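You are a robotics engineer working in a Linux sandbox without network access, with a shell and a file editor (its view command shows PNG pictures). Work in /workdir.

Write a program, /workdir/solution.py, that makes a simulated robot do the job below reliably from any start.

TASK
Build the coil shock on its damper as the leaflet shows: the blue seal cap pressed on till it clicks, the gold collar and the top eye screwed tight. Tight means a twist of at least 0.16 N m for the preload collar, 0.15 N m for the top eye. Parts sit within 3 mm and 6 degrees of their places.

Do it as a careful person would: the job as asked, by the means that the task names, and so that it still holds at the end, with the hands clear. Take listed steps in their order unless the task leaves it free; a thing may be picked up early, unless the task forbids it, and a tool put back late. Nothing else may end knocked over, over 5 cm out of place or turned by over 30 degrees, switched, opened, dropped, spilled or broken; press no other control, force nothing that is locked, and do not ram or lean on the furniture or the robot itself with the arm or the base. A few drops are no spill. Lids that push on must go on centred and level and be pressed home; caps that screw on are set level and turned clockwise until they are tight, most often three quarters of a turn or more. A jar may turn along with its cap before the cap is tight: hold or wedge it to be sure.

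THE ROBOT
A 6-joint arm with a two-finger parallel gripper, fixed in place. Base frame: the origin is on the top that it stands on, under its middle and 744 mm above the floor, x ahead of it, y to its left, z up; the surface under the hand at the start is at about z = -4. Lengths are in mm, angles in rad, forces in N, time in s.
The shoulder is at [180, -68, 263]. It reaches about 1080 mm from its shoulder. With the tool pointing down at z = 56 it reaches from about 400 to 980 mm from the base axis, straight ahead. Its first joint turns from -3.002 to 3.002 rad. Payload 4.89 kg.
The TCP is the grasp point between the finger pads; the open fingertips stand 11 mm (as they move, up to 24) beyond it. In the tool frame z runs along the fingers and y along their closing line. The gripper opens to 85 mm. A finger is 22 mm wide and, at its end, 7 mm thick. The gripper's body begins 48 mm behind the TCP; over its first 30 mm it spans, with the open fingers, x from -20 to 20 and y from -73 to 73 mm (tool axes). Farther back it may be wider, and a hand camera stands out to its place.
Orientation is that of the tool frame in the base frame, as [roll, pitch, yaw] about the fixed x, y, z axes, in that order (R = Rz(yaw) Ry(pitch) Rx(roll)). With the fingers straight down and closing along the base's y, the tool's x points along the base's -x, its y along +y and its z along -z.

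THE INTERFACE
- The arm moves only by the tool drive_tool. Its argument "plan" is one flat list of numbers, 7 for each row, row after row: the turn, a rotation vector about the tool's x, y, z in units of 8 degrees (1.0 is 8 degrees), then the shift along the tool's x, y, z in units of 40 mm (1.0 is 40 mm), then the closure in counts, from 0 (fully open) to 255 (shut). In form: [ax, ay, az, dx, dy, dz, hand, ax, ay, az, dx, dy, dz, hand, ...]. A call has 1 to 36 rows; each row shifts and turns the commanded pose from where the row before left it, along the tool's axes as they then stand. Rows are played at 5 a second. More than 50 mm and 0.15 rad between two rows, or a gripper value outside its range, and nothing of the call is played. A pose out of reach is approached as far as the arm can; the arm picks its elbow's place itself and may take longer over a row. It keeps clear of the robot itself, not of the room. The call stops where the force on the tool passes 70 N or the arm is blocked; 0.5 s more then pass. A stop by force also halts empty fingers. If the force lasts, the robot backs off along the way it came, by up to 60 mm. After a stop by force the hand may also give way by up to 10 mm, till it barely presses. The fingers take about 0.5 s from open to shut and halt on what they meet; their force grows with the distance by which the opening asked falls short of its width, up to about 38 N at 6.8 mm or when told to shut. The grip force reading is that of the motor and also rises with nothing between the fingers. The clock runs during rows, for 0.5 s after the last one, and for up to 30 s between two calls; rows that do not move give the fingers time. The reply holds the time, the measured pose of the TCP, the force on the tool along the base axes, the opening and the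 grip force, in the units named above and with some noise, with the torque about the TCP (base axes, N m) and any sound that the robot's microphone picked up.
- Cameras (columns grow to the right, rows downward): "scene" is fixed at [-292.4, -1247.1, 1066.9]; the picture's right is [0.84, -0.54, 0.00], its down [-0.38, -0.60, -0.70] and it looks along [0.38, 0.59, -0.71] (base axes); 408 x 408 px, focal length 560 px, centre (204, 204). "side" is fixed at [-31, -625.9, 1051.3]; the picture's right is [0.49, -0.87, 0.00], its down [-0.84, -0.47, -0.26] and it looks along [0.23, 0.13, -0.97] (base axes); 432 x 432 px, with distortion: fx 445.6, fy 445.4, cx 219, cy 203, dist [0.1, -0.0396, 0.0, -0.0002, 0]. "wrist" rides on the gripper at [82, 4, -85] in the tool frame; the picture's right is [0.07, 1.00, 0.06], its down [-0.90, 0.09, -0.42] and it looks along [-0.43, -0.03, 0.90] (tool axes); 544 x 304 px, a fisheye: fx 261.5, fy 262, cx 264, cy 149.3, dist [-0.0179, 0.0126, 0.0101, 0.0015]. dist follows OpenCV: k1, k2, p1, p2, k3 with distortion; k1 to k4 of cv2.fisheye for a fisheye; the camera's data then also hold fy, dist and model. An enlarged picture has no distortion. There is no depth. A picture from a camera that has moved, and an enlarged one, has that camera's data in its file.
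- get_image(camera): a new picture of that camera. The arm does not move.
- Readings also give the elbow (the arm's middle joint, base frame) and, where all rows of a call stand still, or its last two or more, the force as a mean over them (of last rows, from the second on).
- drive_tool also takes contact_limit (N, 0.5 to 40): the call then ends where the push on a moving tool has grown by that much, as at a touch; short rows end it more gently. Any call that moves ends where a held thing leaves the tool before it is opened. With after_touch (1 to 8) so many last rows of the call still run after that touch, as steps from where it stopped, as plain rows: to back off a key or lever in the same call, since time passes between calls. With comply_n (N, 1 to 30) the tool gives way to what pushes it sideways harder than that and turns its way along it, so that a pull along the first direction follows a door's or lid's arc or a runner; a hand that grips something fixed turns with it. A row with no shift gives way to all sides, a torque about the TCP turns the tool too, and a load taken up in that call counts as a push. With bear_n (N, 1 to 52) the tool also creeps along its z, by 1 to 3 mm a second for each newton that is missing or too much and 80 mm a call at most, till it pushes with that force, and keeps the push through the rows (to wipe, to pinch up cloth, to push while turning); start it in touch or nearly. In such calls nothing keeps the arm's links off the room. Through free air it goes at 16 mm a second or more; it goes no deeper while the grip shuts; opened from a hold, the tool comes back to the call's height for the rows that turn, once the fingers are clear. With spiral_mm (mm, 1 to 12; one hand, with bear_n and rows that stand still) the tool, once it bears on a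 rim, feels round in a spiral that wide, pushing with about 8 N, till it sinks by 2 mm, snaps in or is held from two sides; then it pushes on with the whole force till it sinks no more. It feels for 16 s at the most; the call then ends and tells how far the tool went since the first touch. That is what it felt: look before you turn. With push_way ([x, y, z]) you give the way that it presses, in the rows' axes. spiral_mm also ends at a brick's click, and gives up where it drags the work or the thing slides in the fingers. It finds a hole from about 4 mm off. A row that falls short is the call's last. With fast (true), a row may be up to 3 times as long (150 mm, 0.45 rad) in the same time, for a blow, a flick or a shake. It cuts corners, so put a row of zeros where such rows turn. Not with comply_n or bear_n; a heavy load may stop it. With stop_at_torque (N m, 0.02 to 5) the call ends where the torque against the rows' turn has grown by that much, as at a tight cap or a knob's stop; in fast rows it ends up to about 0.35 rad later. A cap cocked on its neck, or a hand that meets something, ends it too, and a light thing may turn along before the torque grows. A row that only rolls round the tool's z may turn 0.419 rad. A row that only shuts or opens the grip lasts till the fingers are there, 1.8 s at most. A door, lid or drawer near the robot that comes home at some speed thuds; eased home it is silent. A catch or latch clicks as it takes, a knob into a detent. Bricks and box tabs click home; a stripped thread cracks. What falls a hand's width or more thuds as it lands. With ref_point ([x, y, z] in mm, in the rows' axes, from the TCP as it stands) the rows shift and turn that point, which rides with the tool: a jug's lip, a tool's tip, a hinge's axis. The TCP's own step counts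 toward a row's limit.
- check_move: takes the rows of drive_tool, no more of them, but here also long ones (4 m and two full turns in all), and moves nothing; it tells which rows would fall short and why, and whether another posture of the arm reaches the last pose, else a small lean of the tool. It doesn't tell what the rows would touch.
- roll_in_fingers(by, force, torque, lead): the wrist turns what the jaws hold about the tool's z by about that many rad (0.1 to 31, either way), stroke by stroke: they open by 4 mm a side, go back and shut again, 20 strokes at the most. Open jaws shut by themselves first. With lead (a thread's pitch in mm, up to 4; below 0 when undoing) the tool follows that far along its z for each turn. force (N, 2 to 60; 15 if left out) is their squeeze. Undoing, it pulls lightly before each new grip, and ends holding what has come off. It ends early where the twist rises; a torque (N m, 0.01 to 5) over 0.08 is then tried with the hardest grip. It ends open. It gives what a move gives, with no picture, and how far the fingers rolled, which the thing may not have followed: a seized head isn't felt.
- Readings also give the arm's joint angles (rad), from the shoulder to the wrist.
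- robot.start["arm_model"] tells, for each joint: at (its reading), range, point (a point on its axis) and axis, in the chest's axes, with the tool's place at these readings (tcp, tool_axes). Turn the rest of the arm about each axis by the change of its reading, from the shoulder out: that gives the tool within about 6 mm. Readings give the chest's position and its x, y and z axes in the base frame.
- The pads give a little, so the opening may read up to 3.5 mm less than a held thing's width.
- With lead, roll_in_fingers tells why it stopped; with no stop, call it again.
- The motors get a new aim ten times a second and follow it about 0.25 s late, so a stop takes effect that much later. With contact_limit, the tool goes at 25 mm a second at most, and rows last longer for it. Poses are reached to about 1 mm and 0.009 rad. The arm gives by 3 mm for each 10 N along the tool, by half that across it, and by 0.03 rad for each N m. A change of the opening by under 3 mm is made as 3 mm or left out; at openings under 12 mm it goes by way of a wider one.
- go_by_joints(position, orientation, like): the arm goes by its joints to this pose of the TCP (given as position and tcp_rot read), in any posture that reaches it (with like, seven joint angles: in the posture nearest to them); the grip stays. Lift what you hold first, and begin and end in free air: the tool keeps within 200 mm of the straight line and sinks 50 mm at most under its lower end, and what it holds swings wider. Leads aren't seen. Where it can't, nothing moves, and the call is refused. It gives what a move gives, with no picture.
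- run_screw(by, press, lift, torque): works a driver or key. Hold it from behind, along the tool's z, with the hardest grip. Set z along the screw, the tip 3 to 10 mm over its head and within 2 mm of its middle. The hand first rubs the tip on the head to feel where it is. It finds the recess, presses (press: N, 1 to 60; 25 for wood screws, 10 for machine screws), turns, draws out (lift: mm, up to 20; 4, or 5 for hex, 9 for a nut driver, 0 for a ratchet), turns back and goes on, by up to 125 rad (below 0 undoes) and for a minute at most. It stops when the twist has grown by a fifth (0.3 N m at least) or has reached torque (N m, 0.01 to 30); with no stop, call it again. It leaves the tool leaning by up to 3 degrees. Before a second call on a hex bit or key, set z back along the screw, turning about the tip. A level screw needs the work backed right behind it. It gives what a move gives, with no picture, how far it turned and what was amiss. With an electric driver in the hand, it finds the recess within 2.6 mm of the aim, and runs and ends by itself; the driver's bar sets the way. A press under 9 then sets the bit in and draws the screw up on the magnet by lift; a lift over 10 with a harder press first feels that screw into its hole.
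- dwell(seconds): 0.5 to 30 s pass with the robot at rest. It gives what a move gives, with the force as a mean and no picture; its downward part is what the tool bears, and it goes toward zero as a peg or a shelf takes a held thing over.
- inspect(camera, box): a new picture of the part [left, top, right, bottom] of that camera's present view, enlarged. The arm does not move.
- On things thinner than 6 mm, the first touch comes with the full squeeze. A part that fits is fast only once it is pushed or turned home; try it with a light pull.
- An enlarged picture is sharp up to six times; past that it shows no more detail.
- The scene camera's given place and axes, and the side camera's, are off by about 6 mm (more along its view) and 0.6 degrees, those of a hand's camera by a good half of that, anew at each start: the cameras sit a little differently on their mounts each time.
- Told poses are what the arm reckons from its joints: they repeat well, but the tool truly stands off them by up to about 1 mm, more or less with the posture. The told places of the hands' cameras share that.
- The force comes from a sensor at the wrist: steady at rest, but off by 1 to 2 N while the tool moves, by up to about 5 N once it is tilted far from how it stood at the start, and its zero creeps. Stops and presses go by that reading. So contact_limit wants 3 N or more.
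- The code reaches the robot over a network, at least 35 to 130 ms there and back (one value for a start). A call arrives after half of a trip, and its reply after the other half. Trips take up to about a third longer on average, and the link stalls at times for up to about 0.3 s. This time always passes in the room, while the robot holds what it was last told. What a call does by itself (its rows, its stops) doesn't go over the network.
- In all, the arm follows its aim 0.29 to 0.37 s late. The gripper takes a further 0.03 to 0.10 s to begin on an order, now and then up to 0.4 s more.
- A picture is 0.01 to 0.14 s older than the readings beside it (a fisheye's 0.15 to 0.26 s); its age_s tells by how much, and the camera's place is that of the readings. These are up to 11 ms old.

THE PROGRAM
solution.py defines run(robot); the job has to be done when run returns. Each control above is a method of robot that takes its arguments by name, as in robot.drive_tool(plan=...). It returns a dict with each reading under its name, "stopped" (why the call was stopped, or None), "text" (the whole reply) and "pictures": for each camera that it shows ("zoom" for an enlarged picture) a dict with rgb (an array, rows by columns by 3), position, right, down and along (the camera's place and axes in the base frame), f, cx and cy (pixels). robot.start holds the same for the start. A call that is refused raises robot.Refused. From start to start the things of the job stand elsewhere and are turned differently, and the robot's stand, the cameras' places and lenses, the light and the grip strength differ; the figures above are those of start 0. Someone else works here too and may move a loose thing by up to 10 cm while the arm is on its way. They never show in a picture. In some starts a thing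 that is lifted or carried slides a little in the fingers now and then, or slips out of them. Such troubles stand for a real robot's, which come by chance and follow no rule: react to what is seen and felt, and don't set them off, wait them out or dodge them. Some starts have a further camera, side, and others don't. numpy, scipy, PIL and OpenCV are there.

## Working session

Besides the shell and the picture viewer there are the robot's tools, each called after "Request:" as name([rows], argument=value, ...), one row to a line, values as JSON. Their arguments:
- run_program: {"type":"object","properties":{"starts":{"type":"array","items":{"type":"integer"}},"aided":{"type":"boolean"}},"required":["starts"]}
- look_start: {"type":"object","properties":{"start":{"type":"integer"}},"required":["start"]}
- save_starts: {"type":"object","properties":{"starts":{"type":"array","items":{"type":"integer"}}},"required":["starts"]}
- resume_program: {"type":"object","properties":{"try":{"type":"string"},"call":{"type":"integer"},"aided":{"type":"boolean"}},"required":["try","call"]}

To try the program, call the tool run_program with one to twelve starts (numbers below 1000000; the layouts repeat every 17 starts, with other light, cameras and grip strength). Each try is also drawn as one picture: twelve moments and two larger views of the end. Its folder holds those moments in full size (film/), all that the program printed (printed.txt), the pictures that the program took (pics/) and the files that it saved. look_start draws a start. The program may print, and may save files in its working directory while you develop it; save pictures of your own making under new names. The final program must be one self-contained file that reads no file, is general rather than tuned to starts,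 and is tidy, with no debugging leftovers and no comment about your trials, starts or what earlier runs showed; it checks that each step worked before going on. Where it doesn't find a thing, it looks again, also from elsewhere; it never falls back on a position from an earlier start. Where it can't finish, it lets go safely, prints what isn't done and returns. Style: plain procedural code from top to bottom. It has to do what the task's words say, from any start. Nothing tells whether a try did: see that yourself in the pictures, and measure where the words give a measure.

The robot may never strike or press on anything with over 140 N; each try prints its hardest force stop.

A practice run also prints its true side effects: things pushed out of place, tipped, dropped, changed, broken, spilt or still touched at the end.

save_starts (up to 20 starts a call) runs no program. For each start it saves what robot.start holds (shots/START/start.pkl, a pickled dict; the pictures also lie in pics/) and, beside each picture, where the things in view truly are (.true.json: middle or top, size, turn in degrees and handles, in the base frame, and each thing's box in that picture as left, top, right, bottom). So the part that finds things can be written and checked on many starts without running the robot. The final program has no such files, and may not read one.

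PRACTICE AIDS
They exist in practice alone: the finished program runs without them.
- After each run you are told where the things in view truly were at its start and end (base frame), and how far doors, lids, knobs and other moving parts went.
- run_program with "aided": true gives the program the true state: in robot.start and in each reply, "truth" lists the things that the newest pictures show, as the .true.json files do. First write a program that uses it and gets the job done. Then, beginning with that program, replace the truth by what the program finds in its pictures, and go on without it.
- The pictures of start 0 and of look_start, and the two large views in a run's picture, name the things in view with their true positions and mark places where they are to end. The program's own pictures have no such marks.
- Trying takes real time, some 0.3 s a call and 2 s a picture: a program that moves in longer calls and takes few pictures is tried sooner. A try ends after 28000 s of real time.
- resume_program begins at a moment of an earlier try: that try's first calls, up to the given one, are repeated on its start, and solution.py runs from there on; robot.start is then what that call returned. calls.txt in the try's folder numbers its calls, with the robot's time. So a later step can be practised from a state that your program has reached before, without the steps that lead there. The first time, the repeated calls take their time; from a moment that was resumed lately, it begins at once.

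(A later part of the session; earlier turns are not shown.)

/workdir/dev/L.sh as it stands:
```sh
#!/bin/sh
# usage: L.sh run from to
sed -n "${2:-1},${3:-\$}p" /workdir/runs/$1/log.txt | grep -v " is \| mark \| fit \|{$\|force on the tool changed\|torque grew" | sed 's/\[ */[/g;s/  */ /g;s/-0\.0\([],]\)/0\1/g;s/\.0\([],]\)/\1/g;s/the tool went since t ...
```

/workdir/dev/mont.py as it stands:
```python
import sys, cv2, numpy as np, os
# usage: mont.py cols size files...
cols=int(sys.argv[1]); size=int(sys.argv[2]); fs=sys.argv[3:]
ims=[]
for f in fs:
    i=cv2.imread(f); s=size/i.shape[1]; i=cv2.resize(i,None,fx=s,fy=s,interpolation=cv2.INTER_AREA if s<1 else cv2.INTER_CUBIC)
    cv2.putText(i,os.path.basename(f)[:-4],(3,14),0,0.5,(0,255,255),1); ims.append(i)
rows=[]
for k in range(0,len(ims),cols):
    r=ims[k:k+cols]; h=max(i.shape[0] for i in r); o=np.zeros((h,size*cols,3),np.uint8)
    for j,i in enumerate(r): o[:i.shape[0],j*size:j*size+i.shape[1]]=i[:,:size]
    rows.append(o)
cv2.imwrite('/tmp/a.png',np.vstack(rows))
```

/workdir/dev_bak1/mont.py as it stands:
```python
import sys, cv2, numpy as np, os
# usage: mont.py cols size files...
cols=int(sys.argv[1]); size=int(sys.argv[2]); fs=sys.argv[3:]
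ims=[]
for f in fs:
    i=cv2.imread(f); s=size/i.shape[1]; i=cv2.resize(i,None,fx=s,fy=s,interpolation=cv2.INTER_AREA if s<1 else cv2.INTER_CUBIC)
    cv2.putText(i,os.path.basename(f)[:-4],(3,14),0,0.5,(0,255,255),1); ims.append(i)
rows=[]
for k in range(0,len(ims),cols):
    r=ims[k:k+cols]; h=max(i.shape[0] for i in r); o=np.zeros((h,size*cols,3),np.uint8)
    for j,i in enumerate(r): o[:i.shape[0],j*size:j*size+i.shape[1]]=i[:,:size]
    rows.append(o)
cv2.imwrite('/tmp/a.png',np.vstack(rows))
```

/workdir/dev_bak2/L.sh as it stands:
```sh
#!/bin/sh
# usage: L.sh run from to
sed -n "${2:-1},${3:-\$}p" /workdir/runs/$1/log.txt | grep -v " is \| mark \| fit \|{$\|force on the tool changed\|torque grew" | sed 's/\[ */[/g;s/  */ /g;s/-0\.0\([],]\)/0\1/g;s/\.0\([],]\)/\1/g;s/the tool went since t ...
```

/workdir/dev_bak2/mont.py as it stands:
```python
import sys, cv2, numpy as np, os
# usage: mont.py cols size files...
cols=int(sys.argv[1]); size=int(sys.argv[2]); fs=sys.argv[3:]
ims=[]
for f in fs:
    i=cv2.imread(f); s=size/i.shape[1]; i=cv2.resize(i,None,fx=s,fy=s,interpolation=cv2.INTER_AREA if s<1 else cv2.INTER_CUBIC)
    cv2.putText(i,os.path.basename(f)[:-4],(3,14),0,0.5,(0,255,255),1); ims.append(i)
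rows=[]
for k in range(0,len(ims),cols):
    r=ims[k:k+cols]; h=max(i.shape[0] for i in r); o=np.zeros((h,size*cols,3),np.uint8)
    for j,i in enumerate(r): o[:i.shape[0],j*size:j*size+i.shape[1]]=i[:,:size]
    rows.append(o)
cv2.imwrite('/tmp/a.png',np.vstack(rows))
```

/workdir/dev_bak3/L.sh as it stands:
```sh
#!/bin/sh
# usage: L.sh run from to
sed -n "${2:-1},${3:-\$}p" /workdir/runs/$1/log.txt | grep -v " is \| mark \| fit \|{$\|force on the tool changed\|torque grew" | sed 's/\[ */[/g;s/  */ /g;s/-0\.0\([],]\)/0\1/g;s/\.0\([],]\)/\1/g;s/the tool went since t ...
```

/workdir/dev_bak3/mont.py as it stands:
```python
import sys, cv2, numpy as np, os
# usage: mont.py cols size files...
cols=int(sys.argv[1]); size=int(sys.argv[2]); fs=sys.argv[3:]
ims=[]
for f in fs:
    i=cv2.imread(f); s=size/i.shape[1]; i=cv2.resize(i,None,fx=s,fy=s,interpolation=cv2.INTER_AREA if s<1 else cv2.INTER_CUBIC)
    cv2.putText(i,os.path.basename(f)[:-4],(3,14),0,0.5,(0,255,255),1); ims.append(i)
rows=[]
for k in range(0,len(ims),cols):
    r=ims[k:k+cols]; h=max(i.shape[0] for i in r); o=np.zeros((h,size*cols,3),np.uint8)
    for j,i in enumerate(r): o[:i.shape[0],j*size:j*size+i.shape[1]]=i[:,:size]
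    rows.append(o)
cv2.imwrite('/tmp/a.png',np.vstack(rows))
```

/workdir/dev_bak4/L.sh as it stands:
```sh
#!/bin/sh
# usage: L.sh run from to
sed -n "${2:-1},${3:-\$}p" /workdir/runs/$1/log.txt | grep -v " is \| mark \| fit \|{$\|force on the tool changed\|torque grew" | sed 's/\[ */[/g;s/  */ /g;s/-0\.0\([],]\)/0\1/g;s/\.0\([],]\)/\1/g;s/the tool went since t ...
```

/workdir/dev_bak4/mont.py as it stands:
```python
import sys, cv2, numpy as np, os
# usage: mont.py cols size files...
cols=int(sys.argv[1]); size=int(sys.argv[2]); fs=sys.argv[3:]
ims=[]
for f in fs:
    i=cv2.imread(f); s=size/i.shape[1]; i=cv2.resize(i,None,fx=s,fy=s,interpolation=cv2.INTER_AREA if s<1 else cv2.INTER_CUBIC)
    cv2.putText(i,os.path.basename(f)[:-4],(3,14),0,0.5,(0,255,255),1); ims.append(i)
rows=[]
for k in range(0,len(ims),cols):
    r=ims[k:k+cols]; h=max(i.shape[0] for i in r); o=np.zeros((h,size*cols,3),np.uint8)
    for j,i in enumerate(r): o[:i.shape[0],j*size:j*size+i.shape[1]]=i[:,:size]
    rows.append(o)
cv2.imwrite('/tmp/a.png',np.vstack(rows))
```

Request:
run_program(starts=[73,86,87,88,89,90,91,92,93,94,95,96], aided=true)

```text
start 73: the program ran to its end; ended at 1688 s after 1101 calls; force stops 0; side effects: none; picture: runs/040_start73/film.png
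truly, at the start (base frame, mm): shock damper middle [227.0, -552.0, 87.0], turned -124.0 degrees; thrust washer middle [344.0, -368.0, 17.0], turned 83.0 degrees; spring seat middle [92.0, -694.0, 8.0], turned 57.0 degrees; bump washer middle [82.0, -765.0, 17.0], turned 69.0 degrees; bump stop middle [198.0, -216.0, 12.0], turned 45.0 degrees; dust sleeve middle [279.0, -698.0, 34.0], turned -114.0 degrees; coil spring middle [208.0, -273.0, 44.0], turned 154.0 degrees; spring retainer middle [240.0, -822.0, 16.0], turned -26.0 degrees; rebound ring middle [84.0, -610.0, 3.0], turned -11.0 degrees; preload collar middle [361.0, -265.0, 9.0], turned 153.0 degrees; seal cap middle [385.0, -364.0, 8.0], turned -78.0 degrees; top eye middle [184.0, -835.0, 13.0], turned -150.0 degrees; collar board middle [180.0, -749.0, 6.0], turned -110.0 degrees
truly, at the end (base frame, mm): shock damper middle [228.0, -551.0, 87.0], turned -124.0 degrees; thrust washer middle [229.0, -551.0, 74.0], turned 167.0 degrees; spring seat middle [228.0, -551.0, 79.0], turned 12.0 degrees; bump washer middle [228.0, -552.0, 110.0], turned 24.0 degrees; bump stop middle [228.0, -551.0, 120.0], turned -48.0 degrees; dust sleeve middle [228.0, -551.0, 115.0], turned -118.0 degrees; coil spring middle [228.0, -550.0, 118.0], turned 143.0 degrees; spring retainer middle [229.0, -551.0, 159.0], turned 102.0 degrees; rebound ring middle [229.0, -551.0, 168.0], turned -17.0 degrees; preload collar middle [228.0, -551.0, 67.0], turned 12.0 degrees; seal cap middle [228.0, -551.0, 104.0], turned 16.0 degrees; top eye middle [228.0, -551.0, 191.0], turned 15.0 degrees; collar board middle [182.0, -746.0, 6.0], turned -112.0 degrees; shock leaflet middle [527.0, -515.0, 127.0], turned -106.0 degrees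; spring board middle [269.0, -311.0, 6.0], turned -96.0 degrees
Trouble: the spring retainer sat fast on its peg.
Trouble: the spring retainer sat fast on its peg.
Trouble: the spring retainer sat fast on its peg.
Trouble: the fingers met something beside the rebound ring.
The coil shock is built.
t 1687.8 calls 1101 real 2348 cpu 120

start 86: the program ran to its end; ended at 1588 s after 1053 calls; force stops 0; side effects: none; picture: runs/040_start86/film.png
truly, at the start (base frame, mm): shock damper middle [250.0, -472.0, 83.0], turned 80.0 degrees; thrust washer middle [392.0, -318.0, 15.0], turned -90.0 degrees; spring seat middle [346.0, -745.0, 14.0], turned -80.0 degrees; bump washer middle [189.0, -754.0, 15.0], turned -100.0 degrees; bump stop middle [211.0, -213.0, 10.0], turned -108.0 degrees; dust sleeve middle [408.0, -682.0, 22.0], turned 2.0 degrees; coil spring middle [414.0, -187.0, 41.0], turned 17.0 degrees; spring retainer middle [305.0, -281.0, 5.0], turned 120.0 degrees; rebound ring middle [300.0, -631.0, 5.0], turned -97.0 degrees; preload collar middle [187.0, -706.0, 6.0], turned -45.0 degrees; seal cap middle [277.0, -166.0, 6.0], turned -18.0 degrees; top eye middle [315.0, -693.0, 10.0], turned -110.0 degrees; shock leaflet middle [608.0, -490.0, 124.0], turned -96.0 degrees; spring board middle [321.0, -263.0, 4.0], turned -96.0 degrees
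truly, at the end (base frame, mm): shock damper middle [251.0, -470.0, 83.0], turned 79.0 degrees; thrust washer middle [251.0, -470.0, 70.0], turned -102.0 degrees; spring seat middle [251.0, -470.0, 75.0], turned 2.0 degrees; bump washer middle [251.0, -471.0, 106.0], turned -148.0 degrees; bump stop middle [251.0, -470.0, 115.0], turned -129.0 degrees; dust sleeve middle [251.0, -470.0, 110.0], turned -5.0 degrees; coil spring middle [251.0, -470.0, 114.0], turned -22.0 degrees; spring retainer middle [251.0, -471.0, 154.0], turned 107.0 degrees; rebound ring middle [251.0, -470.0, 163.0], turned -108.0 degrees; preload collar middle [251.0, -470.0, 64.0], turned -56.0 degrees; seal cap middle [251.0, -470.0, 100.0], turned -33.0 degrees; top eye middle [251.0, -470.0, 185.0], turned 141.0 degrees; collar board middle [268.0, -701.0, 4.0], turned -87.0 degrees; spring board middle [321.0, -263.0, 4.0], turned -96.0 degrees
Trouble: the arm was stopped on its way.
The coil shock is built.
t 1587.6 calls 1053 real 2327 cpu 125

start 87: the program ran to its end; ended at 1761 s after 1200 calls; force stops 0; side effects: none; picture: runs/040_start87/film.png
truly, at the start (base frame, mm): shock damper middle [414.0, -389.0, 93.0], turned -99.0 degrees; thrust washer middle [483.0, -185.0, 24.0], turned 103.0 degrees; spring seat middle [396.0, -255.0, 14.0], turned 141.0 degrees; bump washer middle [385.0, -650.0, 24.0], turned 67.0 degrees; bump stop middle [495.0, -232.0, 19.0], turned -177.0 degrees; dust sleeve middle [555.0, -557.0, 40.0], turned 161.0 degrees; coil spring middle [477.0, -73.0, 50.0], turned 132.0 degrees; spring retainer middle [432.0, -594.0, 14.0], turned -31.0 degrees; rebound ring middle [414.0, -702.0, 14.0], turned 93.0 degrees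; preload collar middle [546.0, -660.0, 24.0], turned 17.0 degrees; seal cap middle [312.0, -188.0, 15.0], turned -66.0 degrees; top eye middle [388.0, -544.0, 19.0], turned -122.0 degrees; spring board middle [393.0, -154.0, 13.0], turned -75.0 degrees; shock leaflet middle [717.0, -272.0, 133.0], turned -77.0 degrees
truly, at the end (base frame, mm): shock damper middle [423.0, -381.0, 93.0], turned 146.0 degrees; thrust washer middle [423.0, -380.0, 79.0], turned 162.0 degrees; spring seat middle [423.0, -381.0, 84.0], turned 110.0 degrees; bump washer middle [423.0, -381.0, 115.0], turned 29.0 degrees; bump stop middle [423.0, -381.0, 125.0], turned 179.0 degrees; dust sleeve middle [423.0, -381.0, 120.0], turned 159.0 degrees; coil spring middle [423.0, -382.0, 123.0], turned 88.0 degrees; spring retainer middle [423.0, -381.0, 164.0], turned -16.0 degrees; rebound ring middle [423.0, -381.0, 173.0], turned 106.0 degrees; preload collar middle [423.0, -381.0, 73.0], turned -150.0 degrees; seal cap middle [423.0, -381.0, 109.0], turned -83.0 degrees; top eye middle [423.0, -381.0, 195.0], turned -36.0 degrees; collar board middle [472.0, -601.0, 13.0], turned -94.0 degrees; shock leaflet middle [717.0, -272.0, 133.0], turned -77.0 degrees; spring board middle [392.0, -153.0, 13.0], turned -75.0 degrees
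Trouble: the thrust washer left the fingers.
Trouble: the fingers missed the thrust washer.
Trouble: the thrust washer sat fast on its peg.
Trouble: the fingers missed the thrust washer.
Trouble: the fingers missed the thrust washer.
Trouble: the spring seat left the fingers.
The coil shock is built.
t 1760.5 calls 1200 real 2374 cpu 146

start 88: the program ran to its end; ended at 1615 s after 1066 calls; force stops 0; side effects: none; picture: runs/040_start88/film.png
truly, at the start (base frame, mm): shock damper middle [170.0, 501.0, 89.0], turned 13.0 degrees; thrust washer middle [88.0, 345.0, 17.0], turned 94.0 degrees; spring seat middle [1.0, 753.0, 17.0], turned -51.0 degrees; bump washer middle [168.0, 759.0, 17.0], turned -83.0 degrees; bump stop middle [146.0, 375.0, 13.0], turned -131.0 degrees; dust sleeve middle [58.0, 781.0, 35.0], turned 126.0 degrees; coil spring middle [267.0, 229.0, 45.0], turned 53.0 degrees; spring retainer middle [36.0, 343.0, 6.0], turned -41.0 degrees; rebound ring middle [189.0, 618.0, 9.0], turned 168.0 degrees; preload collar middle [182.0, 694.0, 10.0], turned 117.0 degrees; seal cap middle [282.0, 372.0, 9.0], turned 70.0 degrees; top eye middle [68.0, 674.0, 13.0], turned 160.0 degrees
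truly, at the end (base frame, mm): shock damper middle [168.0, 507.0, 89.0], turned 11.0 degrees; thrust washer middle [168.0, 507.0, 75.0], turned 152.0 degrees; spring seat middle [168.0, 507.0, 80.0], turned -130.0 degrees; bump washer middle [168.0, 508.0, 111.0], turned -18.0 degrees; bump stop middle [168.0, 507.0, 121.0], turned -67.0 degrees; dust sleeve middle [168.0, 507.0, 116.0], turned 114.0 degrees; coil spring middle [168.0, 507.0, 120.0], turned 81.0 degrees; spring retainer middle [168.0, 507.0, 161.0], turned 22.0 degrees; rebound ring middle [168.0, 507.0, 170.0], turned 121.0 degrees; preload collar middle [168.0, 507.0, 69.0], turned -117.0 degrees; seal cap middle [168.0, 507.0, 105.0], turned 81.0 degrees; top eye middle [168.0, 507.0, 192.0], turned 59.0 degrees; collar board middle [83.0, 702.0, 7.0], turned 92.0 degrees; spring board middle [178.0, 308.0, 7.0], turned 101.0 degrees; shock leaflet middle [-160.0, 463.0, 128.0], turned 103.0 degrees
Trouble: the fingers missed the rebound ring.
The coil shock is built.
t 1614.8 calls 1066 real 2312 cpu 136

start 89: the program ran to its end; ended at 1880 s after 1173 calls; force stops 0; side effects: none; picture: runs/040_start89/film.png
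truly, at the start (base frame, mm): shock damper middle [290.0, 554.0, 91.0], turned -151.0 degrees; thrust washer middle [159.0, 336.0, 13.0], turned 97.0 degrees; spring seat middle [119.0, 778.0, 14.0], turned -44.0 degrees; bump washer middle [263.0, 846.0, 14.0], turned -70.0 degrees; bump stop middle [220.0, 232.0, 11.0], turned -98.0 degrees; dust sleeve middle [108.0, 654.0, 25.0], turned 141.0 degrees; coil spring middle [306.0, 157.0, 36.0], turned 63.0 degrees; spring retainer middle [264.0, 361.0, 6.0], turned 120.0 degrees; rebound ring middle [209.0, 771.0, 6.0], turned 99.0 degrees; preload collar middle [212.0, 853.0, 7.0], turned 60.0 degrees; seal cap middle [359.0, 371.0, 3.0], turned 98.0 degrees; top eye middle [327.0, 752.0, 11.0], turned -96.0 degrees
truly, at the end (base frame, mm): shock damper middle [289.0, 553.0, 91.0], turned -155.0 degrees; thrust washer middle [288.0, 554.0, 77.0], turned 34.0 degrees; spring seat middle [288.0, 554.0, 82.0], turned -29.0 degrees; bump washer middle [288.0, 553.0, 114.0], turned 3.0 degrees; bump stop middle [289.0, 554.0, 125.0], turned -87.0 degrees; dust sleeve middle [288.0, 554.0, 119.0], turned 127.0 degrees; coil spring middle [289.0, 553.0, 123.0], turned 98.0 degrees; spring retainer middle [289.0, 553.0, 166.0], turned 123.0 degrees; rebound ring middle [289.0, 554.0, 175.0], turned 83.0 degrees; preload collar middle [289.0, 553.0, 70.0], turned -13.0 degrees; seal cap middle [289.0, 553.0, 108.0], turned -27.0 degrees; top eye middle [289.0, 553.0, 199.0], turned -166.0 degrees; collar board middle [209.0, 769.0, 5.0], turned 116.0 degrees; spring board middle [233.0, 312.0, 5.0], turned 97.0 degrees
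Trouble: the bump washer left the fingers.
The coil shock is built.
t 1879.9 calls 1173 real 2520 cpu 195

start 90: the program ran to its end; ended at 1729 s after 1196 calls; force stops 0; side effects: none; picture: runs/040_start90/film.png
truly, at the start (base frame, mm): shock damper middle [227.0, -552.0, 87.0], turned -124.0 degrees; thrust washer middle [344.0, -368.0, 17.0], turned 83.0 degrees; spring seat middle [92.0, -694.0, 8.0], turned 57.0 degrees; bump washer middle [82.0, -765.0, 17.0], turned 69.0 degrees; bump stop middle [198.0, -216.0, 12.0], turned 45.0 degrees; dust sleeve middle [279.0, -698.0, 34.0], turned -114.0 degrees; coil spring middle [208.0, -273.0, 44.0], turned 154.0 degrees; spring retainer middle [240.0, -822.0, 16.0], turned -26.0 degrees; rebound ring middle [84.0, -610.0, 3.0], turned -11.0 degrees; preload collar middle [361.0, -265.0, 9.0], turned 153.0 degrees; seal cap middle [385.0, -364.0, 8.0], turned -78.0 degrees; top eye middle [184.0, -835.0, 13.0], turned -150.0 degrees; shock leaflet middle [527.0, -515.0, 127.0], turned -106.0 degrees; spring board middle [269.0, -311.0, 6.0], turned -96.0 degrees
truly, at the end (base frame, mm): shock damper middle [233.0, -553.0, 87.0], turned -129.0 degrees; thrust washer middle [233.0, -554.0, 74.0], turned 157.0 degrees; spring seat middle [233.0, -554.0, 79.0], turned 109.0 degrees; bump washer middle [233.0, -554.0, 110.0], turned 22.0 degrees; bump stop middle [233.0, -553.0, 120.0], turned -52.0 degrees; dust sleeve middle [232.0, -554.0, 115.0], turned -125.0 degrees; coil spring middle [233.0, -554.0, 118.0], turned 139.0 degrees; spring retainer middle [232.0, -554.0, 159.0], turned 65.0 degrees; rebound ring middle [232.0, -553.0, 168.0], turned -63.0 degrees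; preload collar middle [233.0, -553.0, 67.0], turned 11.0 degrees; seal cap middle [233.0, -553.0, 104.0], turned 23.0 degrees; top eye middle [233.0, -553.0, 191.0], turned 31.0 degrees; collar board middle [186.0, -744.0, 6.0], turned -114.0 degrees; shock leaflet middle [527.0, -515.0, 127.0], turned -106.0 degrees; spring board middle [269.0, -311.0, 6.0], turned -96.0 degrees
Trouble: the spring retainer sat fast on its peg.
Trouble: the spring retainer sat fast on its peg.
Trouble: the spring retainer sat fast on its peg.
Trouble: the fingers met something beside the rebound ring.
The coil shock is built.
t 1729.4 calls 1196 real 2378 cpu 124

start 91: the program ran to its end; ended at 1628 s after 1158 calls; force stops 0; side effects: none; picture: runs/040_start91/film.png
truly, at the start (base frame, mm): shock damper middle [344.0, -452.0, 87.0], turned -114.0 degrees; thrust washer middle [402.0, -289.0, 15.0], turned 100.0 degrees; spring seat middle [463.0, -706.0, 14.0], turned -16.0 degrees; bump washer middle [305.0, -698.0, 15.0], turned 97.0 degrees; bump stop middle [257.0, -188.0, 11.0], turned 63.0 degrees; dust sleeve middle [401.0, -624.0, 33.0], turned -161.0 degrees; coil spring middle [365.0, -169.0, 43.0], turned -15.0 degrees; spring retainer middle [447.0, -311.0, 6.0], turned -171.0 degrees; rebound ring middle [338.0, -620.0, 6.0], turned -121.0 degrees; preload collar middle [300.0, -652.0, 7.0], turned -5.0 degrees; seal cap middle [326.0, -246.0, 7.0], turned -55.0 degrees; top eye middle [527.0, -637.0, 6.0], turned 100.0 degrees; spring board middle [317.0, -258.0, 5.0], turned -78.0 degrees; collar board middle [389.0, -654.0, 5.0], turned -93.0 degrees
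truly, at the end (base frame, mm): shock damper middle [344.0, -449.0, 87.0], turned -116.0 degrees; thrust washer middle [344.0, -449.0, 73.0], turned 86.0 degrees; spring seat middle [344.0, -449.0, 79.0], turned 99.0 degrees; bump washer middle [344.0, -449.0, 110.0], turned -172.0 degrees; bump stop middle [344.0, -450.0, 120.0], turned 100.0 degrees; dust sleeve middle [345.0, -449.0, 114.0], turned -149.0 degrees; coil spring middle [345.0, -448.0, 118.0], turned -37.0 degrees; spring retainer middle [345.0, -449.0, 159.0], turned 166.0 degrees; rebound ring middle [344.0, -449.0, 168.0], turned -132.0 degrees; preload collar middle [344.0, -449.0, 67.0], turned -160.0 degrees; seal cap middle [344.0, -449.0, 104.0], turned -86.0 degrees; top eye middle [344.0, -449.0, 191.0], turned 13.0 degrees; collar board middle [389.0, -654.0, 5.0], turned -93.0 degrees; spring board middle [317.0, -258.0, 5.0], turned -78.0 degrees; shock leaflet middle [631.0, -331.0, 126.0], turned -75.0 degrees
Trouble: the spring seat left the fingers.
Trouble: the spring seat had caught on the damper.
The coil shock is built.
t 1628.4 calls 1158 real 2420 cpu 124

start 92: the program ran to its end; ended at 2153 s after 1476 calls; force stops 0; side effects: none; picture: runs/040_start92/film.png
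truly, at the start (base frame, mm): shock damper middle [327.0, -380.0, 87.0], turned -125.0 degrees; thrust washer middle [449.0, -213.0, 14.0], turned -89.0 degrees; spring seat middle [474.0, -118.0, 4.0], turned -11.0 degrees; bump washer middle [375.0, -667.0, 14.0], turned 109.0 degrees; bump stop middle [319.0, -227.0, 9.0], turned -96.0 degrees; dust sleeve middle [334.0, -529.0, 32.0], turned -20.0 degrees; coil spring middle [342.0, -117.0, 42.0], turned -148.0 degrees; spring retainer middle [519.0, -600.0, 13.0], turned -105.0 degrees; rebound ring middle [396.0, -212.0, 4.0], turned -59.0 degrees; preload collar middle [474.0, -653.0, 6.0], turned 114.0 degrees; seal cap middle [343.0, -640.0, 5.0], turned -11.0 degrees; top eye middle [413.0, -582.0, 10.0], turned 72.0 degrees; spring board middle [369.0, -165.0, 3.0], turned -87.0 degrees; shock leaflet middle [673.0, -259.0, 123.0], turned -75.0 degrees; wiping cloth middle [304.0, 126.0, 10.0], its own corners [[328.0, 160.0, -9.0], [386.0, 97.0, -9.0], [246.0, 51.0, -9.0], [233.0, 236.0, -9.0]], 29% lying open
truly, at the end (base frame, mm): shock damper middle [337.0, -379.0, 87.0], turned -131.0 degrees; thrust washer middle [337.0, -379.0, 73.0], turned -96.0 degrees; spring seat middle [337.0, -379.0, 79.0], turned 47.0 degrees; bump washer middle [337.0, -378.0, 111.0], turned 65.0 degrees; bump stop middle [337.0, -379.0, 121.0], turned -142.0 degrees; dust sleeve middle [337.0, -379.0, 116.0], turned -8.0 degrees; coil spring middle [337.0, -378.0, 120.0], turned -174.0 degrees; spring retainer middle [337.0, -379.0, 162.0], turned -81.0 degrees; rebound ring middle [336.0, -379.0, 172.0], turned -83.0 degrees; preload collar middle [337.0, -379.0, 67.0], turned -139.0 degrees; seal cap middle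 [337.0, -379.0, 105.0], turned -20.0 degrees; top eye middle [337.0, -379.0, 195.0], turned -28.0 degrees; collar board middle [424.0, -592.0, 3.0], turned -63.0 degrees; spring board middle [369.0, -165.0, 3.0], turned -87.0 degrees
Trouble: the seal cap left the fingers.
Trouble: the spring retainer left the fingers.
Trouble: the spring retainer sat fast on its peg.
Trouble: the spring retainer sat fast on its peg.
Trouble: the top eye does not go onto the damper.
The coil shock is built.
t 2152.5 calls 1476 real 2972 cpu 130

start 93: the program ran to its end; ended at 1790 s after 1222 calls; force stops 0; side effects: none; picture: runs/040_start93/film.png
truly, at the start (base frame, mm): shock damper middle [253.0, -465.0, 92.0], turned 122.0 degrees; thrust washer middle [363.0, -325.0, 21.0], turned 69.0 degrees; spring seat middle [393.0, -740.0, 20.0], turned 124.0 degrees; bump washer middle [241.0, -723.0, 21.0], turned 107.0 degrees; bump stop middle [346.0, -237.0, 17.0], turned -72.0 degrees; dust sleeve middle [336.0, -786.0, 39.0], turned 14.0 degrees; coil spring middle [486.0, -165.0, 22.0], turned 100.0 degrees; spring retainer middle [197.0, -246.0, 12.0], turned -156.0 degrees; rebound ring middle [369.0, -783.0, 12.0], turned -50.0 degrees; preload collar middle [255.0, -583.0, 13.0], turned -31.0 degrees; seal cap middle [368.0, -182.0, 13.0], turned -67.0 degrees; top eye middle [345.0, -600.0, 17.0], turned 53.0 degrees; collar board middle [326.0, -678.0, 11.0], turned -97.0 degrees; shock leaflet middle [586.0, -433.0, 131.0], turned -90.0 degrees; spring board middle [296.0, -264.0, 11.0], turned -96.0 degrees
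truly, at the end (base frame, mm): shock damper middle [258.0, -462.0, 92.0], turned 121.0 degrees; thrust washer middle [258.0, -462.0, 79.0], turned 154.0 degrees; spring seat middle [258.0, -462.0, 84.0], turned 10.0 degrees; bump washer middle [258.0, -461.0, 115.0], turned -179.0 degrees; bump stop middle [258.0, -461.0, 125.0], turned -95.0 degrees; dust sleeve middle [259.0, -461.0, 120.0], turned -29.0 degrees; coil spring middle [258.0, -461.0, 123.0], turned 38.0 degrees; spring retainer middle [258.0, -462.0, 164.0], turned 165.0 degrees; rebound ring middle [259.0, -461.0, 173.0], turned -6.0 degrees; preload collar middle [258.0, -462.0, 72.0], turned 140.0 degrees; seal cap middle [258.0, -462.0, 109.0], turned -24.0 degrees; top eye middle [258.0, -462.0, 196.0], turned 55.0 degrees; collar board middle [326.0, -678.0, 11.0], turned -97.0 degrees; spring board middle [292.0, -263.0, 11.0], turned -97.0 degrees
Trouble: the thrust washer left the fingers.
Trouble: the thrust washer sat fast on its peg.
The coil shock is built.
t 1790.1 calls 1222 real 2491 cpu 160

start 94: the program ran to its end; ended at 1682 s after 1114 calls; force stops 0; side effects: none; picture: runs/040_start94/film.png
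truly, at the start (base frame, mm): shock damper middle [232.0, -490.0, 99.0], turned 62.0 degrees; thrust washer middle [317.0, -339.0, 19.0], turned -108.0 degrees; spring seat middle [286.0, -288.0, 12.0], turned -141.0 degrees; bump washer middle [190.0, -761.0, 19.0], turned -63.0 degrees; bump stop middle [309.0, -235.0, 16.0], turned 127.0 degrees; dust sleeve middle [144.0, -609.0, 40.0], turned 87.0 degrees; coil spring middle [265.0, -202.0, 51.0], turned 41.0 degrees; spring retainer middle [269.0, -712.0, 12.0], turned 85.0 degrees; rebound ring middle [359.0, -814.0, 3.0], turned 44.0 degrees; preload collar middle [343.0, -725.0, 20.0], turned -139.0 degrees; seal cap middle [196.0, -316.0, 12.0], turned 124.0 degrees; top eye middle [203.0, -789.0, 17.0], turned 154.0 degrees
truly, at the end (base frame, mm): shock damper middle [231.0, -488.0, 99.0], turned 61.0 degrees; thrust washer middle [232.0, -488.0, 84.0], turned -129.0 degrees; spring seat middle [231.0, -489.0, 90.0], turned -167.0 degrees; bump washer middle [232.0, -488.0, 123.0], turned 90.0 degrees; bump stop middle [231.0, -489.0, 134.0], turned 109.0 degrees; dust sleeve middle [232.0, -489.0, 128.0], turned 92.0 degrees; coil spring middle [231.0, -489.0, 132.0], turned 17.0 degrees; spring retainer middle [232.0, -489.0, 176.0], turned 73.0 degrees; rebound ring middle [232.0, -488.0, 186.0], turned -53.0 degrees; preload collar middle [231.0, -488.0, 77.0], turned 109.0 degrees; seal cap middle [231.0, -488.0, 117.0], turned 75.0 degrees; top eye middle [231.0, -488.0, 210.0], turned -64.0 degrees; collar board middle [258.0, -689.0, 10.0], turned -77.0 degrees; shock leaflet middle [533.0, -430.0, 131.0], turned -85.0 degrees; spring board middle [240.0, -287.0, 10.0], turned -89.0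 degrees
Trouble: the fingers missed the top eye on the damper.
The coil shock is built.
t 1681.5 calls 1114 real 2329 cpu 124

start 95: the program ran to its end; ended at 1488 s after 1017 calls; force stops 0; side effects: none; picture: runs/040_start95/film.png
truly, at the start (base frame, mm): shock damper middle [285.0, -289.0, 98.0], turned -63.0 degrees; thrust washer middle [424.0, -93.0, 21.0], turned 125.0 degrees; spring seat middle [234.0, -442.0, 13.0], turned 65.0 degrees; bump washer middle [221.0, -545.0, 21.0], turned -87.0 degrees; bump stop middle [233.0, -192.0, 17.0], turned 171.0 degrees; dust sleeve middle [322.0, -586.0, 41.0], turned 93.0 degrees; coil spring middle [423.0, -7.0, 51.0], turned 56.0 degrees; spring retainer middle [286.0, -20.0, 13.0], turned -149.0 degrees; rebound ring middle [191.0, -512.0, 13.0], turned 91.0 degrees; preload collar middle [396.0, -551.0, 22.0], turned 52.0 degrees; seal cap middle [367.0, 21.0, 13.0], turned 89.0 degrees; top eye middle [353.0, -431.0, 18.0], turned 91.0 degrees; collar board middle [313.0, -500.0, 11.0], turned -92.0 degrees; teal club shirt middle [429.0, -781.0, 34.0], its own corners (two of the hem, then the upper outer ends) [[488.0, -754.0, 0.0], [439.0, -803.0, 0.0], [323.0, -774.0, 0.0], [403.0, -743.0, 0.0]], the middle of its top edge [413.0, -760.0, 76.0], 17% lying open; shock leaflet middle [618.0, -271.0, 131.0], turned -91.0 degrees
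truly, at the end (base frame, mm): shock damper middle [289.0, -289.0, 98.0], turned -65.0 degrees; thrust washer middle [288.0, -290.0, 84.0], turned 133.0 degrees; spring seat middle [288.0, -289.0, 90.0], turned 98.0 degrees; bump washer middle [289.0, -289.0, 122.0], turned -32.0 degrees; bump stop middle [289.0, -289.0, 133.0], turned 64.0 degrees; dust sleeve middle [289.0, -289.0, 128.0], turned 103.0 degrees; coil spring middle [289.0, -290.0, 132.0], turned 1.0 degrees; spring retainer middle [289.0, -289.0, 175.0], turned 164.0 degrees; rebound ring middle [289.0, -289.0, 185.0], turned 97.0 degrees; preload collar middle [289.0, -289.0, 77.0], turned 120.0 degrees; seal cap middle [289.0, -289.0, 116.0], turned -18.0 degrees; top eye middle [289.0, -289.0, 209.0], turned 4.0 degrees; collar board middle [313.0, -500.0, 11.0], turned -92.0 degrees; spring board middle [328.0, -73.0, 11.0], turned -72.0 degrees; shock leaflet middle [618.0, -271.0, 131.0], turned -91.0 degrees
The coil shock is built.
t 1487.6 calls 1017 real 2058 cpu 108

start 96: the program ran to its end; ended at 1598 s after 1031 calls; force stops 0; side effects: none; picture: runs/040_start96/film.png
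truly, at the start (base frame, mm): shock damper middle [395.0, -360.0, 93.0], turned 8.0 degrees; thrust washer middle [490.0, -164.0, 17.0], turned -96.0 degrees; spring seat middle [551.0, -595.0, 17.0], turned -145.0 degrees; bump washer middle [383.0, -634.0, 17.0], turned 122.0 degrees; bump stop middle [392.0, -139.0, 13.0], turned -17.0 degrees; dust sleeve middle [570.0, -507.0, 36.0], turned -122.0 degrees; coil spring middle [338.0, -196.0, 47.0], turned 28.0 degrees; spring retainer middle [398.0, -218.0, 9.0], turned -81.0 degrees; rebound ring middle [440.0, -594.0, 9.0], turned -148.0 degrees; preload collar middle [420.0, -540.0, 10.0], turned -27.0 degrees; seal cap middle [338.0, -81.0, 9.0], turned 21.0 degrees; top eye middle [495.0, -454.0, 9.0], turned 132.0 degrees; collar board middle [459.0, -568.0, 7.0], turned -77.0 degrees; shock leaflet middle [701.0, -265.0, 127.0], turned -84.0 degrees
truly, at the end (base frame, mm): shock damper middle [396.0, -361.0, 93.0], turned 6.0 degrees; thrust washer middle [396.0, -361.0, 79.0], turned -83.0 degrees; spring seat middle [396.0, -361.0, 84.0], turned -78.0 degrees; bump washer middle [396.0, -361.0, 117.0], turned 91.0 degrees; bump stop middle [396.0, -361.0, 127.0], turned -47.0 degrees; dust sleeve middle [396.0, -361.0, 122.0], turned -120.0 degrees; coil spring middle [396.0, -361.0, 126.0], turned 18.0 degrees; spring retainer middle [396.0, -361.0, 169.0], turned -100.0 degrees; rebound ring middle [396.0, -361.0, 178.0], turned -138.0 degrees; preload collar middle [396.0, -361.0, 72.0], turned 107.0 degrees; seal cap middle [396.0, -361.0, 110.0], turned -9.0 degrees; top eye middle [396.0, -361.0, 202.0], turned 146.0 degrees; collar board middle [459.0, -568.0, 7.0], turned -77.0 degrees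; shock leaflet middle [701.0, -265.0, 127.0], turned -84.0 degrees; spring board middle [399.0, -133.0, 7.0], turned -80.0 degrees
The coil shock is built.
t 1598.1 calls 1031 real 2251 cpu 126
```

```bash
cd /workdir; dev/L.sh 040_start87 | awk '/INSTALL 0/,/INSTALL 1 /' | cut -c1-200; grep -h "shock damper" runs/040_start87/log.txt | head -2 | cut -c1-300
```

```text
 172 #84 === INSTALL 0 preload collar real 484 cpu 76
 182 #87 } examine -> <[544.9 -661.3 27.8] ax[0, 0, 1] score=0.80 merit=0.93 f024> TRUE [546, -660, 24] yaw 17.0 tilt 0
 184 #89 hover preload collar <[544.9 -661.3 27.8] ax[0, 0, 1] score=0.80 merit=0.93 f024> [1. 1.1] -> [.. 7.00 1.01] head -84 lean 58 gap 85.2
 204 #106 weigh -> 2.80 
 206 #107 } pick_up -> <[-7.6 0. 15.8] ax[0.85, 0, -0.53]> head -84 lean 58 gap 49.2
 216 #110 carry_to_rod preload collar <[-7.6 0. 15.8] ax[0.85, 0, -0.53]> 75 -> None head 69 lean 58 gap 49.2
 216 #111 } sight_held -> <[-8.2 -0.3 15.3] ax[0.85, 0, -0.53] score=0.68 f026> head 69 lean 58 gap 49.2
 216 #112 sight_rod -> True [413.9 -388. 4.8]
 228 #118 sink [-12.7 -0.3 18.2] 106 4 5 -> True [-0.5 0.3] z 105.3
 233 #120 sink [-12.7 -0.3 18.2] 94.10 0.60 -> True [-0.1 -0.1] z 94.1
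 235 #121 sink [-12.7 -0.3 18.2] 81.10 4 5 -> True [-0.2 -0.1] z 80.8
 240 #123 sink [-12.7 -0.3 18.2] 69.20 0.60 -> False [0.7 -0.4] z 72.6
 240 #123 } lower_onto_rod -> True landed -2.5 F [3.4, 2.8, -0.7]
0.45 0.29 0.06 -0.00 0.18 0.30 0.16 0.11  262 #140 twist 3.77 3.00 0.50 [[3.10 0.45] [2.57 0.29] [2.05 0.06]] -> True head -140 lean 58 gap 48.0
 270 #146 } sight_on_damper -> <[410. -389.9 81.6] ax[0, 0, 1] score=0.73 height=78.31 f030> TRUE [412, -386, 77] yaw -24.0 tilt 0
 290 #154 reach_in [-7.2 0. 15.1] 78.31 1.01 .. -> None head 74 lean 58 gap 61.2
 292 #157 sight_collar 78.31 -> 78.31 
0.08 0.36 0.45 0.50 0.46 0.30 0.22 0.07 0.03 0.04 0.07 0.09 0.18 0.20 0.11 0.17  334 #192 twist 4.08 1.50 0.28 [[-2.40 0.08] [-2.67 0.36] [-2.93 0.45]] -> True head -129 
 344 #196 sight_collar 77.33 -> 73.89 
0.21 0.35 0.43 0.47 0.42 0.25 0.15 0.08 0.02 0.02 0.04 0.10 0.17 0.26 0.26 0.13  387 #233 twist 4.08 1.50 0.28 [[-2.40 0.08] [-2.67 0.36] [-2.93 0.45]] -> True head -129 
 397 #237 sight_collar 72.92 -> 72.49 
0.15 0.33 0.51 0.43 0.42 0.29 0.16 0.10 0.00 -0.05 0.01 0.12 0.21 0.20 0.13 0.09  439 #273 twist 4.08 1.50 0.28 [[-2.40 0.08] [-2.67 0.36] [-2.93 0.45]] -> True head -129
 449 #277 sight_collar 72.70 -> 71.97 
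0.13 0.32 0.49 0.43 0.45 0.29 0.19 0.07 -0.04 -0.10 0.02 0.06 0.16 0.16 0.19 0.13  490 #313 twist 4.08 1.50 0.28 [[-2.40 0.08] [-2.67 0.36] [-2.93 0.45]] -> True head -12
 500 #317 sight_collar 72.70 -> 71.60 
0.20 0.35 0.43 0.48 0.46 0.37 0.25 0.06 0.02 -0.04 0.02 0.07 0.14 0.18 0.23 0.17  546 #357 twist 4.08 1.50 0.28 [[-2.40 0.08] [-2.67 0.36] [-2.93 0.45]] -> True head -129
 556 #361 sight_collar 72.70 -> 70.60 
 563 #367 twist 4.08 1.50 0.28 [[-2.40 0.08] [-2.67 0.36] [-2.93 0.45]] -> False head 89 lean 58 gap 48.9
0.12 0.44 0.44 0.47 0.58 0.23  577 #384 } wring -> 0.34 head 83 lean 58 gap 61.5
0.25 0.83 0.22  584 #391 } wring -> 0.61 head 82 lean 59 gap 61.5
 587 #393 } screw_tight -> None head 75 lean 58 gap 74.4
 594 #397 } sight_on_damper -> <[424.5 -382. 75.6] ax[0, -0.01, 1] score=0.67 height=72.23 f051> TRUE [423, -381, 73] yaw -150.0 tilt 0
 594 #397 === INSTALL 1 thrust washer real 852 cpu 85
    28 #21   find_damper  -> None [ 413.8 -388.5    4.8] scale 0.9801 h 181.3 {'name': 'shock damper', 'centre': [414.0, -389.0, 93.0], 'size': [119.0, 89.0, 185.0], 'yaw': -99.0, 'tilt': 0, 'foot_top_z': [0.0, 185.0]}
```

```bash
cd /workdir; W=260 dev/L.sh 040_start87 | awk '/INSTALL 10/,0' | cut -c1-260; ls runs/040_start87/pics | grep true | head -3
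```

```text
 1399 #972 === INSTALL 10 top eye real 1567 cpu 138
 1402 #975 } examine -> <[383. -541.1 20.8] ax[-0.84, 0.53, -0.14] score=0.85 merit=0.98 f141> TRUE [387, -544, 19] yaw -122.0 tilt 98
 1407 #977 hover top eye <[383. -541.1 20.8] ax[-0.84, 0.53, -0.14] score=0.85 merit=0.98 f141> .. -> [.. 0.00 1.05] head 28 lean -38 gap 85.2
 1426 #992 } pick_up -> <[6.4 -0. 20.4] ax[0.87, 0, -0.5]> head 28 lean -39 gap 24.9
 1432 #994 carry_to_rod top eye <[6.4 -0. 20.4] ax[0.87, 0, -0.5]> 75 -> None head 67 lean 60 gap 24.9
 1432 #995 } sight_held -> <[6.7 0. 20.5] ax[0.87, 0, -0.5] score=0.73 f143> head 67 lean 60 gap 24.9
 1432 #996 sight_rod -> True [423.2 -380.2 4.8]
 1449 #1010 sink [-12.9 0. 31.9] 177.20 0.60 -> False [-0.6 -0.2] z 185.6
 1450 #1011 sink [-12.9 0. 31.9] 177.20 0.60 -> False [-0.6 -0.2] z 185.6
 1456 #1015 sink [-12.9 0. 31.9] 177.20 0.60 -> False [-1. -0.8] z 185.7
 1457 #1016 sink [-12.9 0. 31.9] 177.20 0.60 -> False [-0.9 -0.8] z 185.7
 1466 #1023 sink [-12.9 0. 31.9] 177.20 0.60 -> False [1. -0.6] z 183.7
 1468 #1024 sink [-12.9 0. 31.9] 177.20 0.60 -> False [1. -0.6] z 183.7
 1468 #1024 } land_eye -> True landed 2.0 F [0.1, 2.7, 0.2]
0.55 0.32 0.02 -0.09 0.01 0.21 0.13 0.07  1490 #1041 twist 3.77 2.50 0.50 [[3.11 0.55] [2.59 0.32] [2.06 0.02]] -> True head -140 lean 60 gap 24.9
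 1501 #1048 } sight_on_damper -> <[423.2 -381.2 205.7] ax[0.01, 0, 1] score=0.67 height=204.99 f146> TRUE [422, -380, 200] yaw 83.0 tilt 0
 1524 #1058 reach_in [-0. 0. 17.8] 204.99 0 [4.58] -> None head 129 lean 0 gap 37.2
0.02  1541 #1068 twist 3.14 1.25 0.21 [[1.45 0.02]] -> True head -51 lean 1 gap 14.1
0.02  1567 #1081 twist 3.14 1.25 0.21 [[1.45 0.02] [1.44 0.02]] -> True head -51 lean -0 gap 14.1
-0.00  1586 #1089 twist 3.14 1.25 0.21 [[1.45 0.02] [1.44 0.02] [1.44 -0.00]] -> True head -51 lean -0 gap 14.1
-0.02  1608 #1099 twist 3.14 1.25 0.21 [[1.45 0.02] [1.44 0.02] [1.44 -0.00]] -> True head -51 lean 0 gap 14.1
0.01  1633 #1112 twist 3.14 1.25 0.21 [[1.45 0.02] [1.44 0.02] [1.44 -0.00]] -> True head -51 lean 0 gap 14.1
0.02  1653 #1120 twist 3.14 1.25 0.21 [[1.45 0.02] [1.44 0.02] [1.44 -0.00]] -> True head -51 lean -0 gap 14.1
-0.00  1675 #1130 twist 3.14 1.25 0.21 [[1.45 0.02] [1.44 0.02] [1.44 -0.00]] -> True head -50 lean -0 gap 14.1
0.01  1699 #1143 twist 3.14 1.25 0.21 [[1.45 0.02] [1.44 0.02] [1.44 -0.00]] -> True head -51 lean -0 gap 14.1
 1716 #1151 twist 3.14 1.25 0.21 [[1.45 0.02] [1.44 0.02] [1.44 -0.00]] -> False head 25 lean 0 gap 14.1
-0.01 0.07 0.09 0.12 0.13 0.18 0.21 0.24 0.29 0.28 0.31 -0.01  1742 #1186 } wring -> 0.32 head 11 lean 0 gap 37.2
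-0.01 0.33 -0.00  1749 #1193 } wring -> 0.33 head 9 lean 0 gap 37.2
 1752 #1195 } screw_tight -> None head 9 lean 0 gap 50.4
 1756 #1199 } sight_on_damper -> <[423.1 -380.5 201.4] ax[-0.01, 0, 1] score=0.71 height=200.62 f148> TRUE [423, -381, 195] yaw -36.0 tilt 0
 1760 #1200 >>> t 1760.5 calls 1200 real 2374 cpu 146
```

```bash
cd /workdir; grep "fit sight_collar\|fit best_of\|fit sight_rod" runs/040_start87/log.txt | head -30 | cut -c1-120; python3 dev/mont.py 4 320 runs/040_start87/f0{27,30,32,35,38,41,44,47,51}.jpg runs/040_start87/f{146,148}.jpg
```

```text
   216 #112   fit sight_rod <[ 413.9 -388.     4.8] ax[0.0, 0.0, 1.0] score=0.72 f028>
   270 #146   fit best_of <[ 412.8 -387.7   78. ] ax[-0.01, 0.0, 1.0] score=0.47 f029>
   270 #146   fit best_of <[ 410.  -389.9   81.6] ax[0.0, -0.0, 1.0] score=0.73 f030>
   270 #146   fit best_of <[ 412.6 -386.7  102.1] ax[-0.6, -0.39, 0.7] score=0.19 f031>
   292 #157    fit sight_collar <[ 414.  -386.     4.8] ax[0.0, 0.0, 1.0] score=0.63 f032>
   292 #157    fit best_of <[ 413.5 -386.    79.2] ax[-0.0, -0.0, 1.0] score=0.71 f033>
   292 #157    fit best_of <[ 413.5 -386.    79.2] ax[0.0, -0.02, 1.0] score=0.72 f034>
   292 #157    fit best_of <[ 417.2 -385.6  104.3] ax[0.31, 0.39, 0.87] score=0.29 f035>
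   344 #196    fit sight_collar <[ 416.9 -385.7    4.8] ax[0.0, 0.0, 1.0] score=0.62 f036>
   344 #196    fit best_of <[ 416.1 -386.1   77.2] ax[-0.0, -0.0, 1.0] score=0.72 f037>
   344 #196    fit best_of <[ 416.1 -386.1   77.1] ax[0.01, -0.01, 1.0] score=0.72 f038>
   397 #237    fit sight_collar <[ 419.3 -385.1    4.8] ax[0.0, 0.0, 1.0] score=0.63 f039>
   397 #237    fit best_of <[ 418.5 -385.6   75.9] ax[0.0, 0.0, 1.0] score=0.74 f040>
   397 #237    fit best_of <[ 418.4 -385.7   75.6] ax[0.02, 0.01, 1.0] score=0.77 f041>
   449 #277    fit sight_collar <[ 419.6 -383.1    4.8] ax[0.0, 0.0, 1.0] score=0.62 f042>
   449 #277    fit best_of <[ 418.7 -383.4   75.3] ax[-0.0, -0.0, 1.0] score=0.73 f043>
   449 #277    fit best_of <[ 418.7 -383.5   75.1] ax[0.01, -0.01, 1.0] score=0.75 f044>
   500 #317    fit sight_collar <[ 421.2 -381.9    4.8] ax[0.0, 0.0, 1.0] score=0.62 f045>
   500 #317    fit best_of <[ 420.6 -382.1   75. ] ax[-0.0, -0.0, 1.0] score=0.70 f046>
   500 #317    fit best_of <[ 420.5 -382.2   74.8] ax[0.01, -0.02, 1.0] score=0.70 f047>
   556 #361    fit sight_collar <[ 424.8 -381.     4.8] ax[0.0, 0.0, 1.0] score=0.62 f048>
   556 #361    fit best_of <[ 424.2 -381.2   74. ] ax[-0.0, -0.0, 1.0] score=0.69 f049>
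   556 #361    fit best_of <[ 424.1 -381.2   73.8] ax[0.01, -0.01, 1.0] score=0.70 f050>
   594 #397   fit best_of <[ 424.5 -382.    75.6] ax[0.0, -0.01, 1.0] score=0.67 f051>
   594 #397   fit best_of <[ 424.9 -382.4   76.2] ax[-0.0, -0.01, 1.0] score=0.72 f052>
   795 #547   fit sight_rod <[ 423.3 -380.8    4.8] ax[0.0, 0.0, 1.0] score=0.80 f074>
   832 #573   fit best_of <[ 423.5 -380.7   79.6] ax[0.0, 0.0, 1.0] score=0.78 f075>
   832 #573   fit best_of <[ 424.1 -380.8   80.7] ax[0.03, -0.05, 1.0] score=0.61 f076>
   896 #622   fit sight_rod <[ 423.3 -380.9    4.8] ax[0.0, 0.0, 1.0] score=0.81 f085>
   933 #636   fit best_of <[ 423.7 -381.7   86.5] ax[0.01, -0.01, 1.0] score=0.68 f086>
```

View /tmp/a.png

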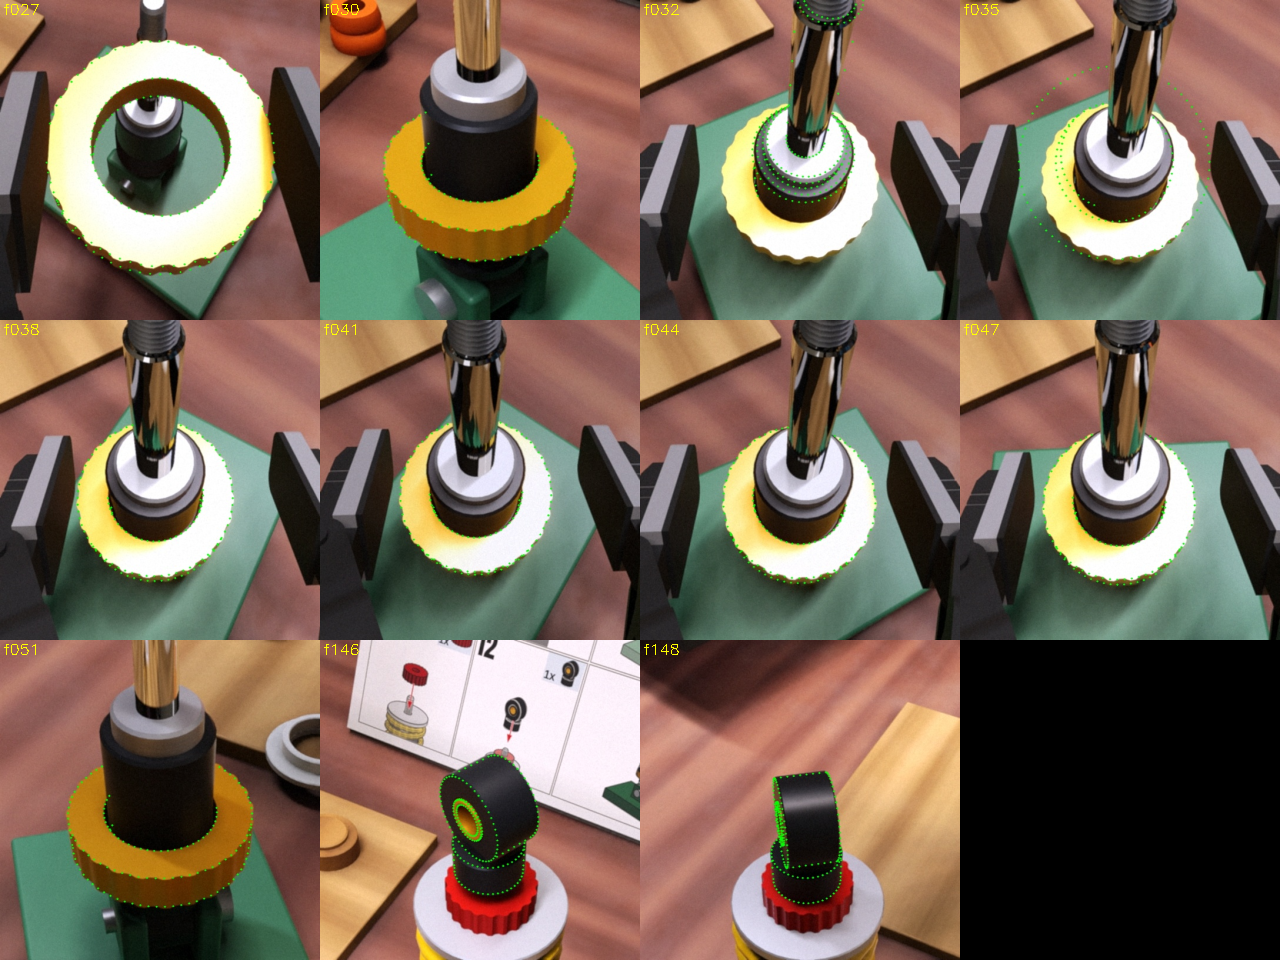

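```bash
cd /workdir; sed -n 230,240p runs/040_start87/calls.txt
```

```text
230 384.0 s drive_tool
231 385.1 s dwell
232 386.2 s drive_tool
233 387.2 s dwell
234 389.4 s drive_tool
235 389.5 s check_move
236 397.2 s drive_tool
237 397.3 s inspect
238 398.9 s drive_tool
239 400.0 s drive_tool
240 401.3 s drive_tool
```

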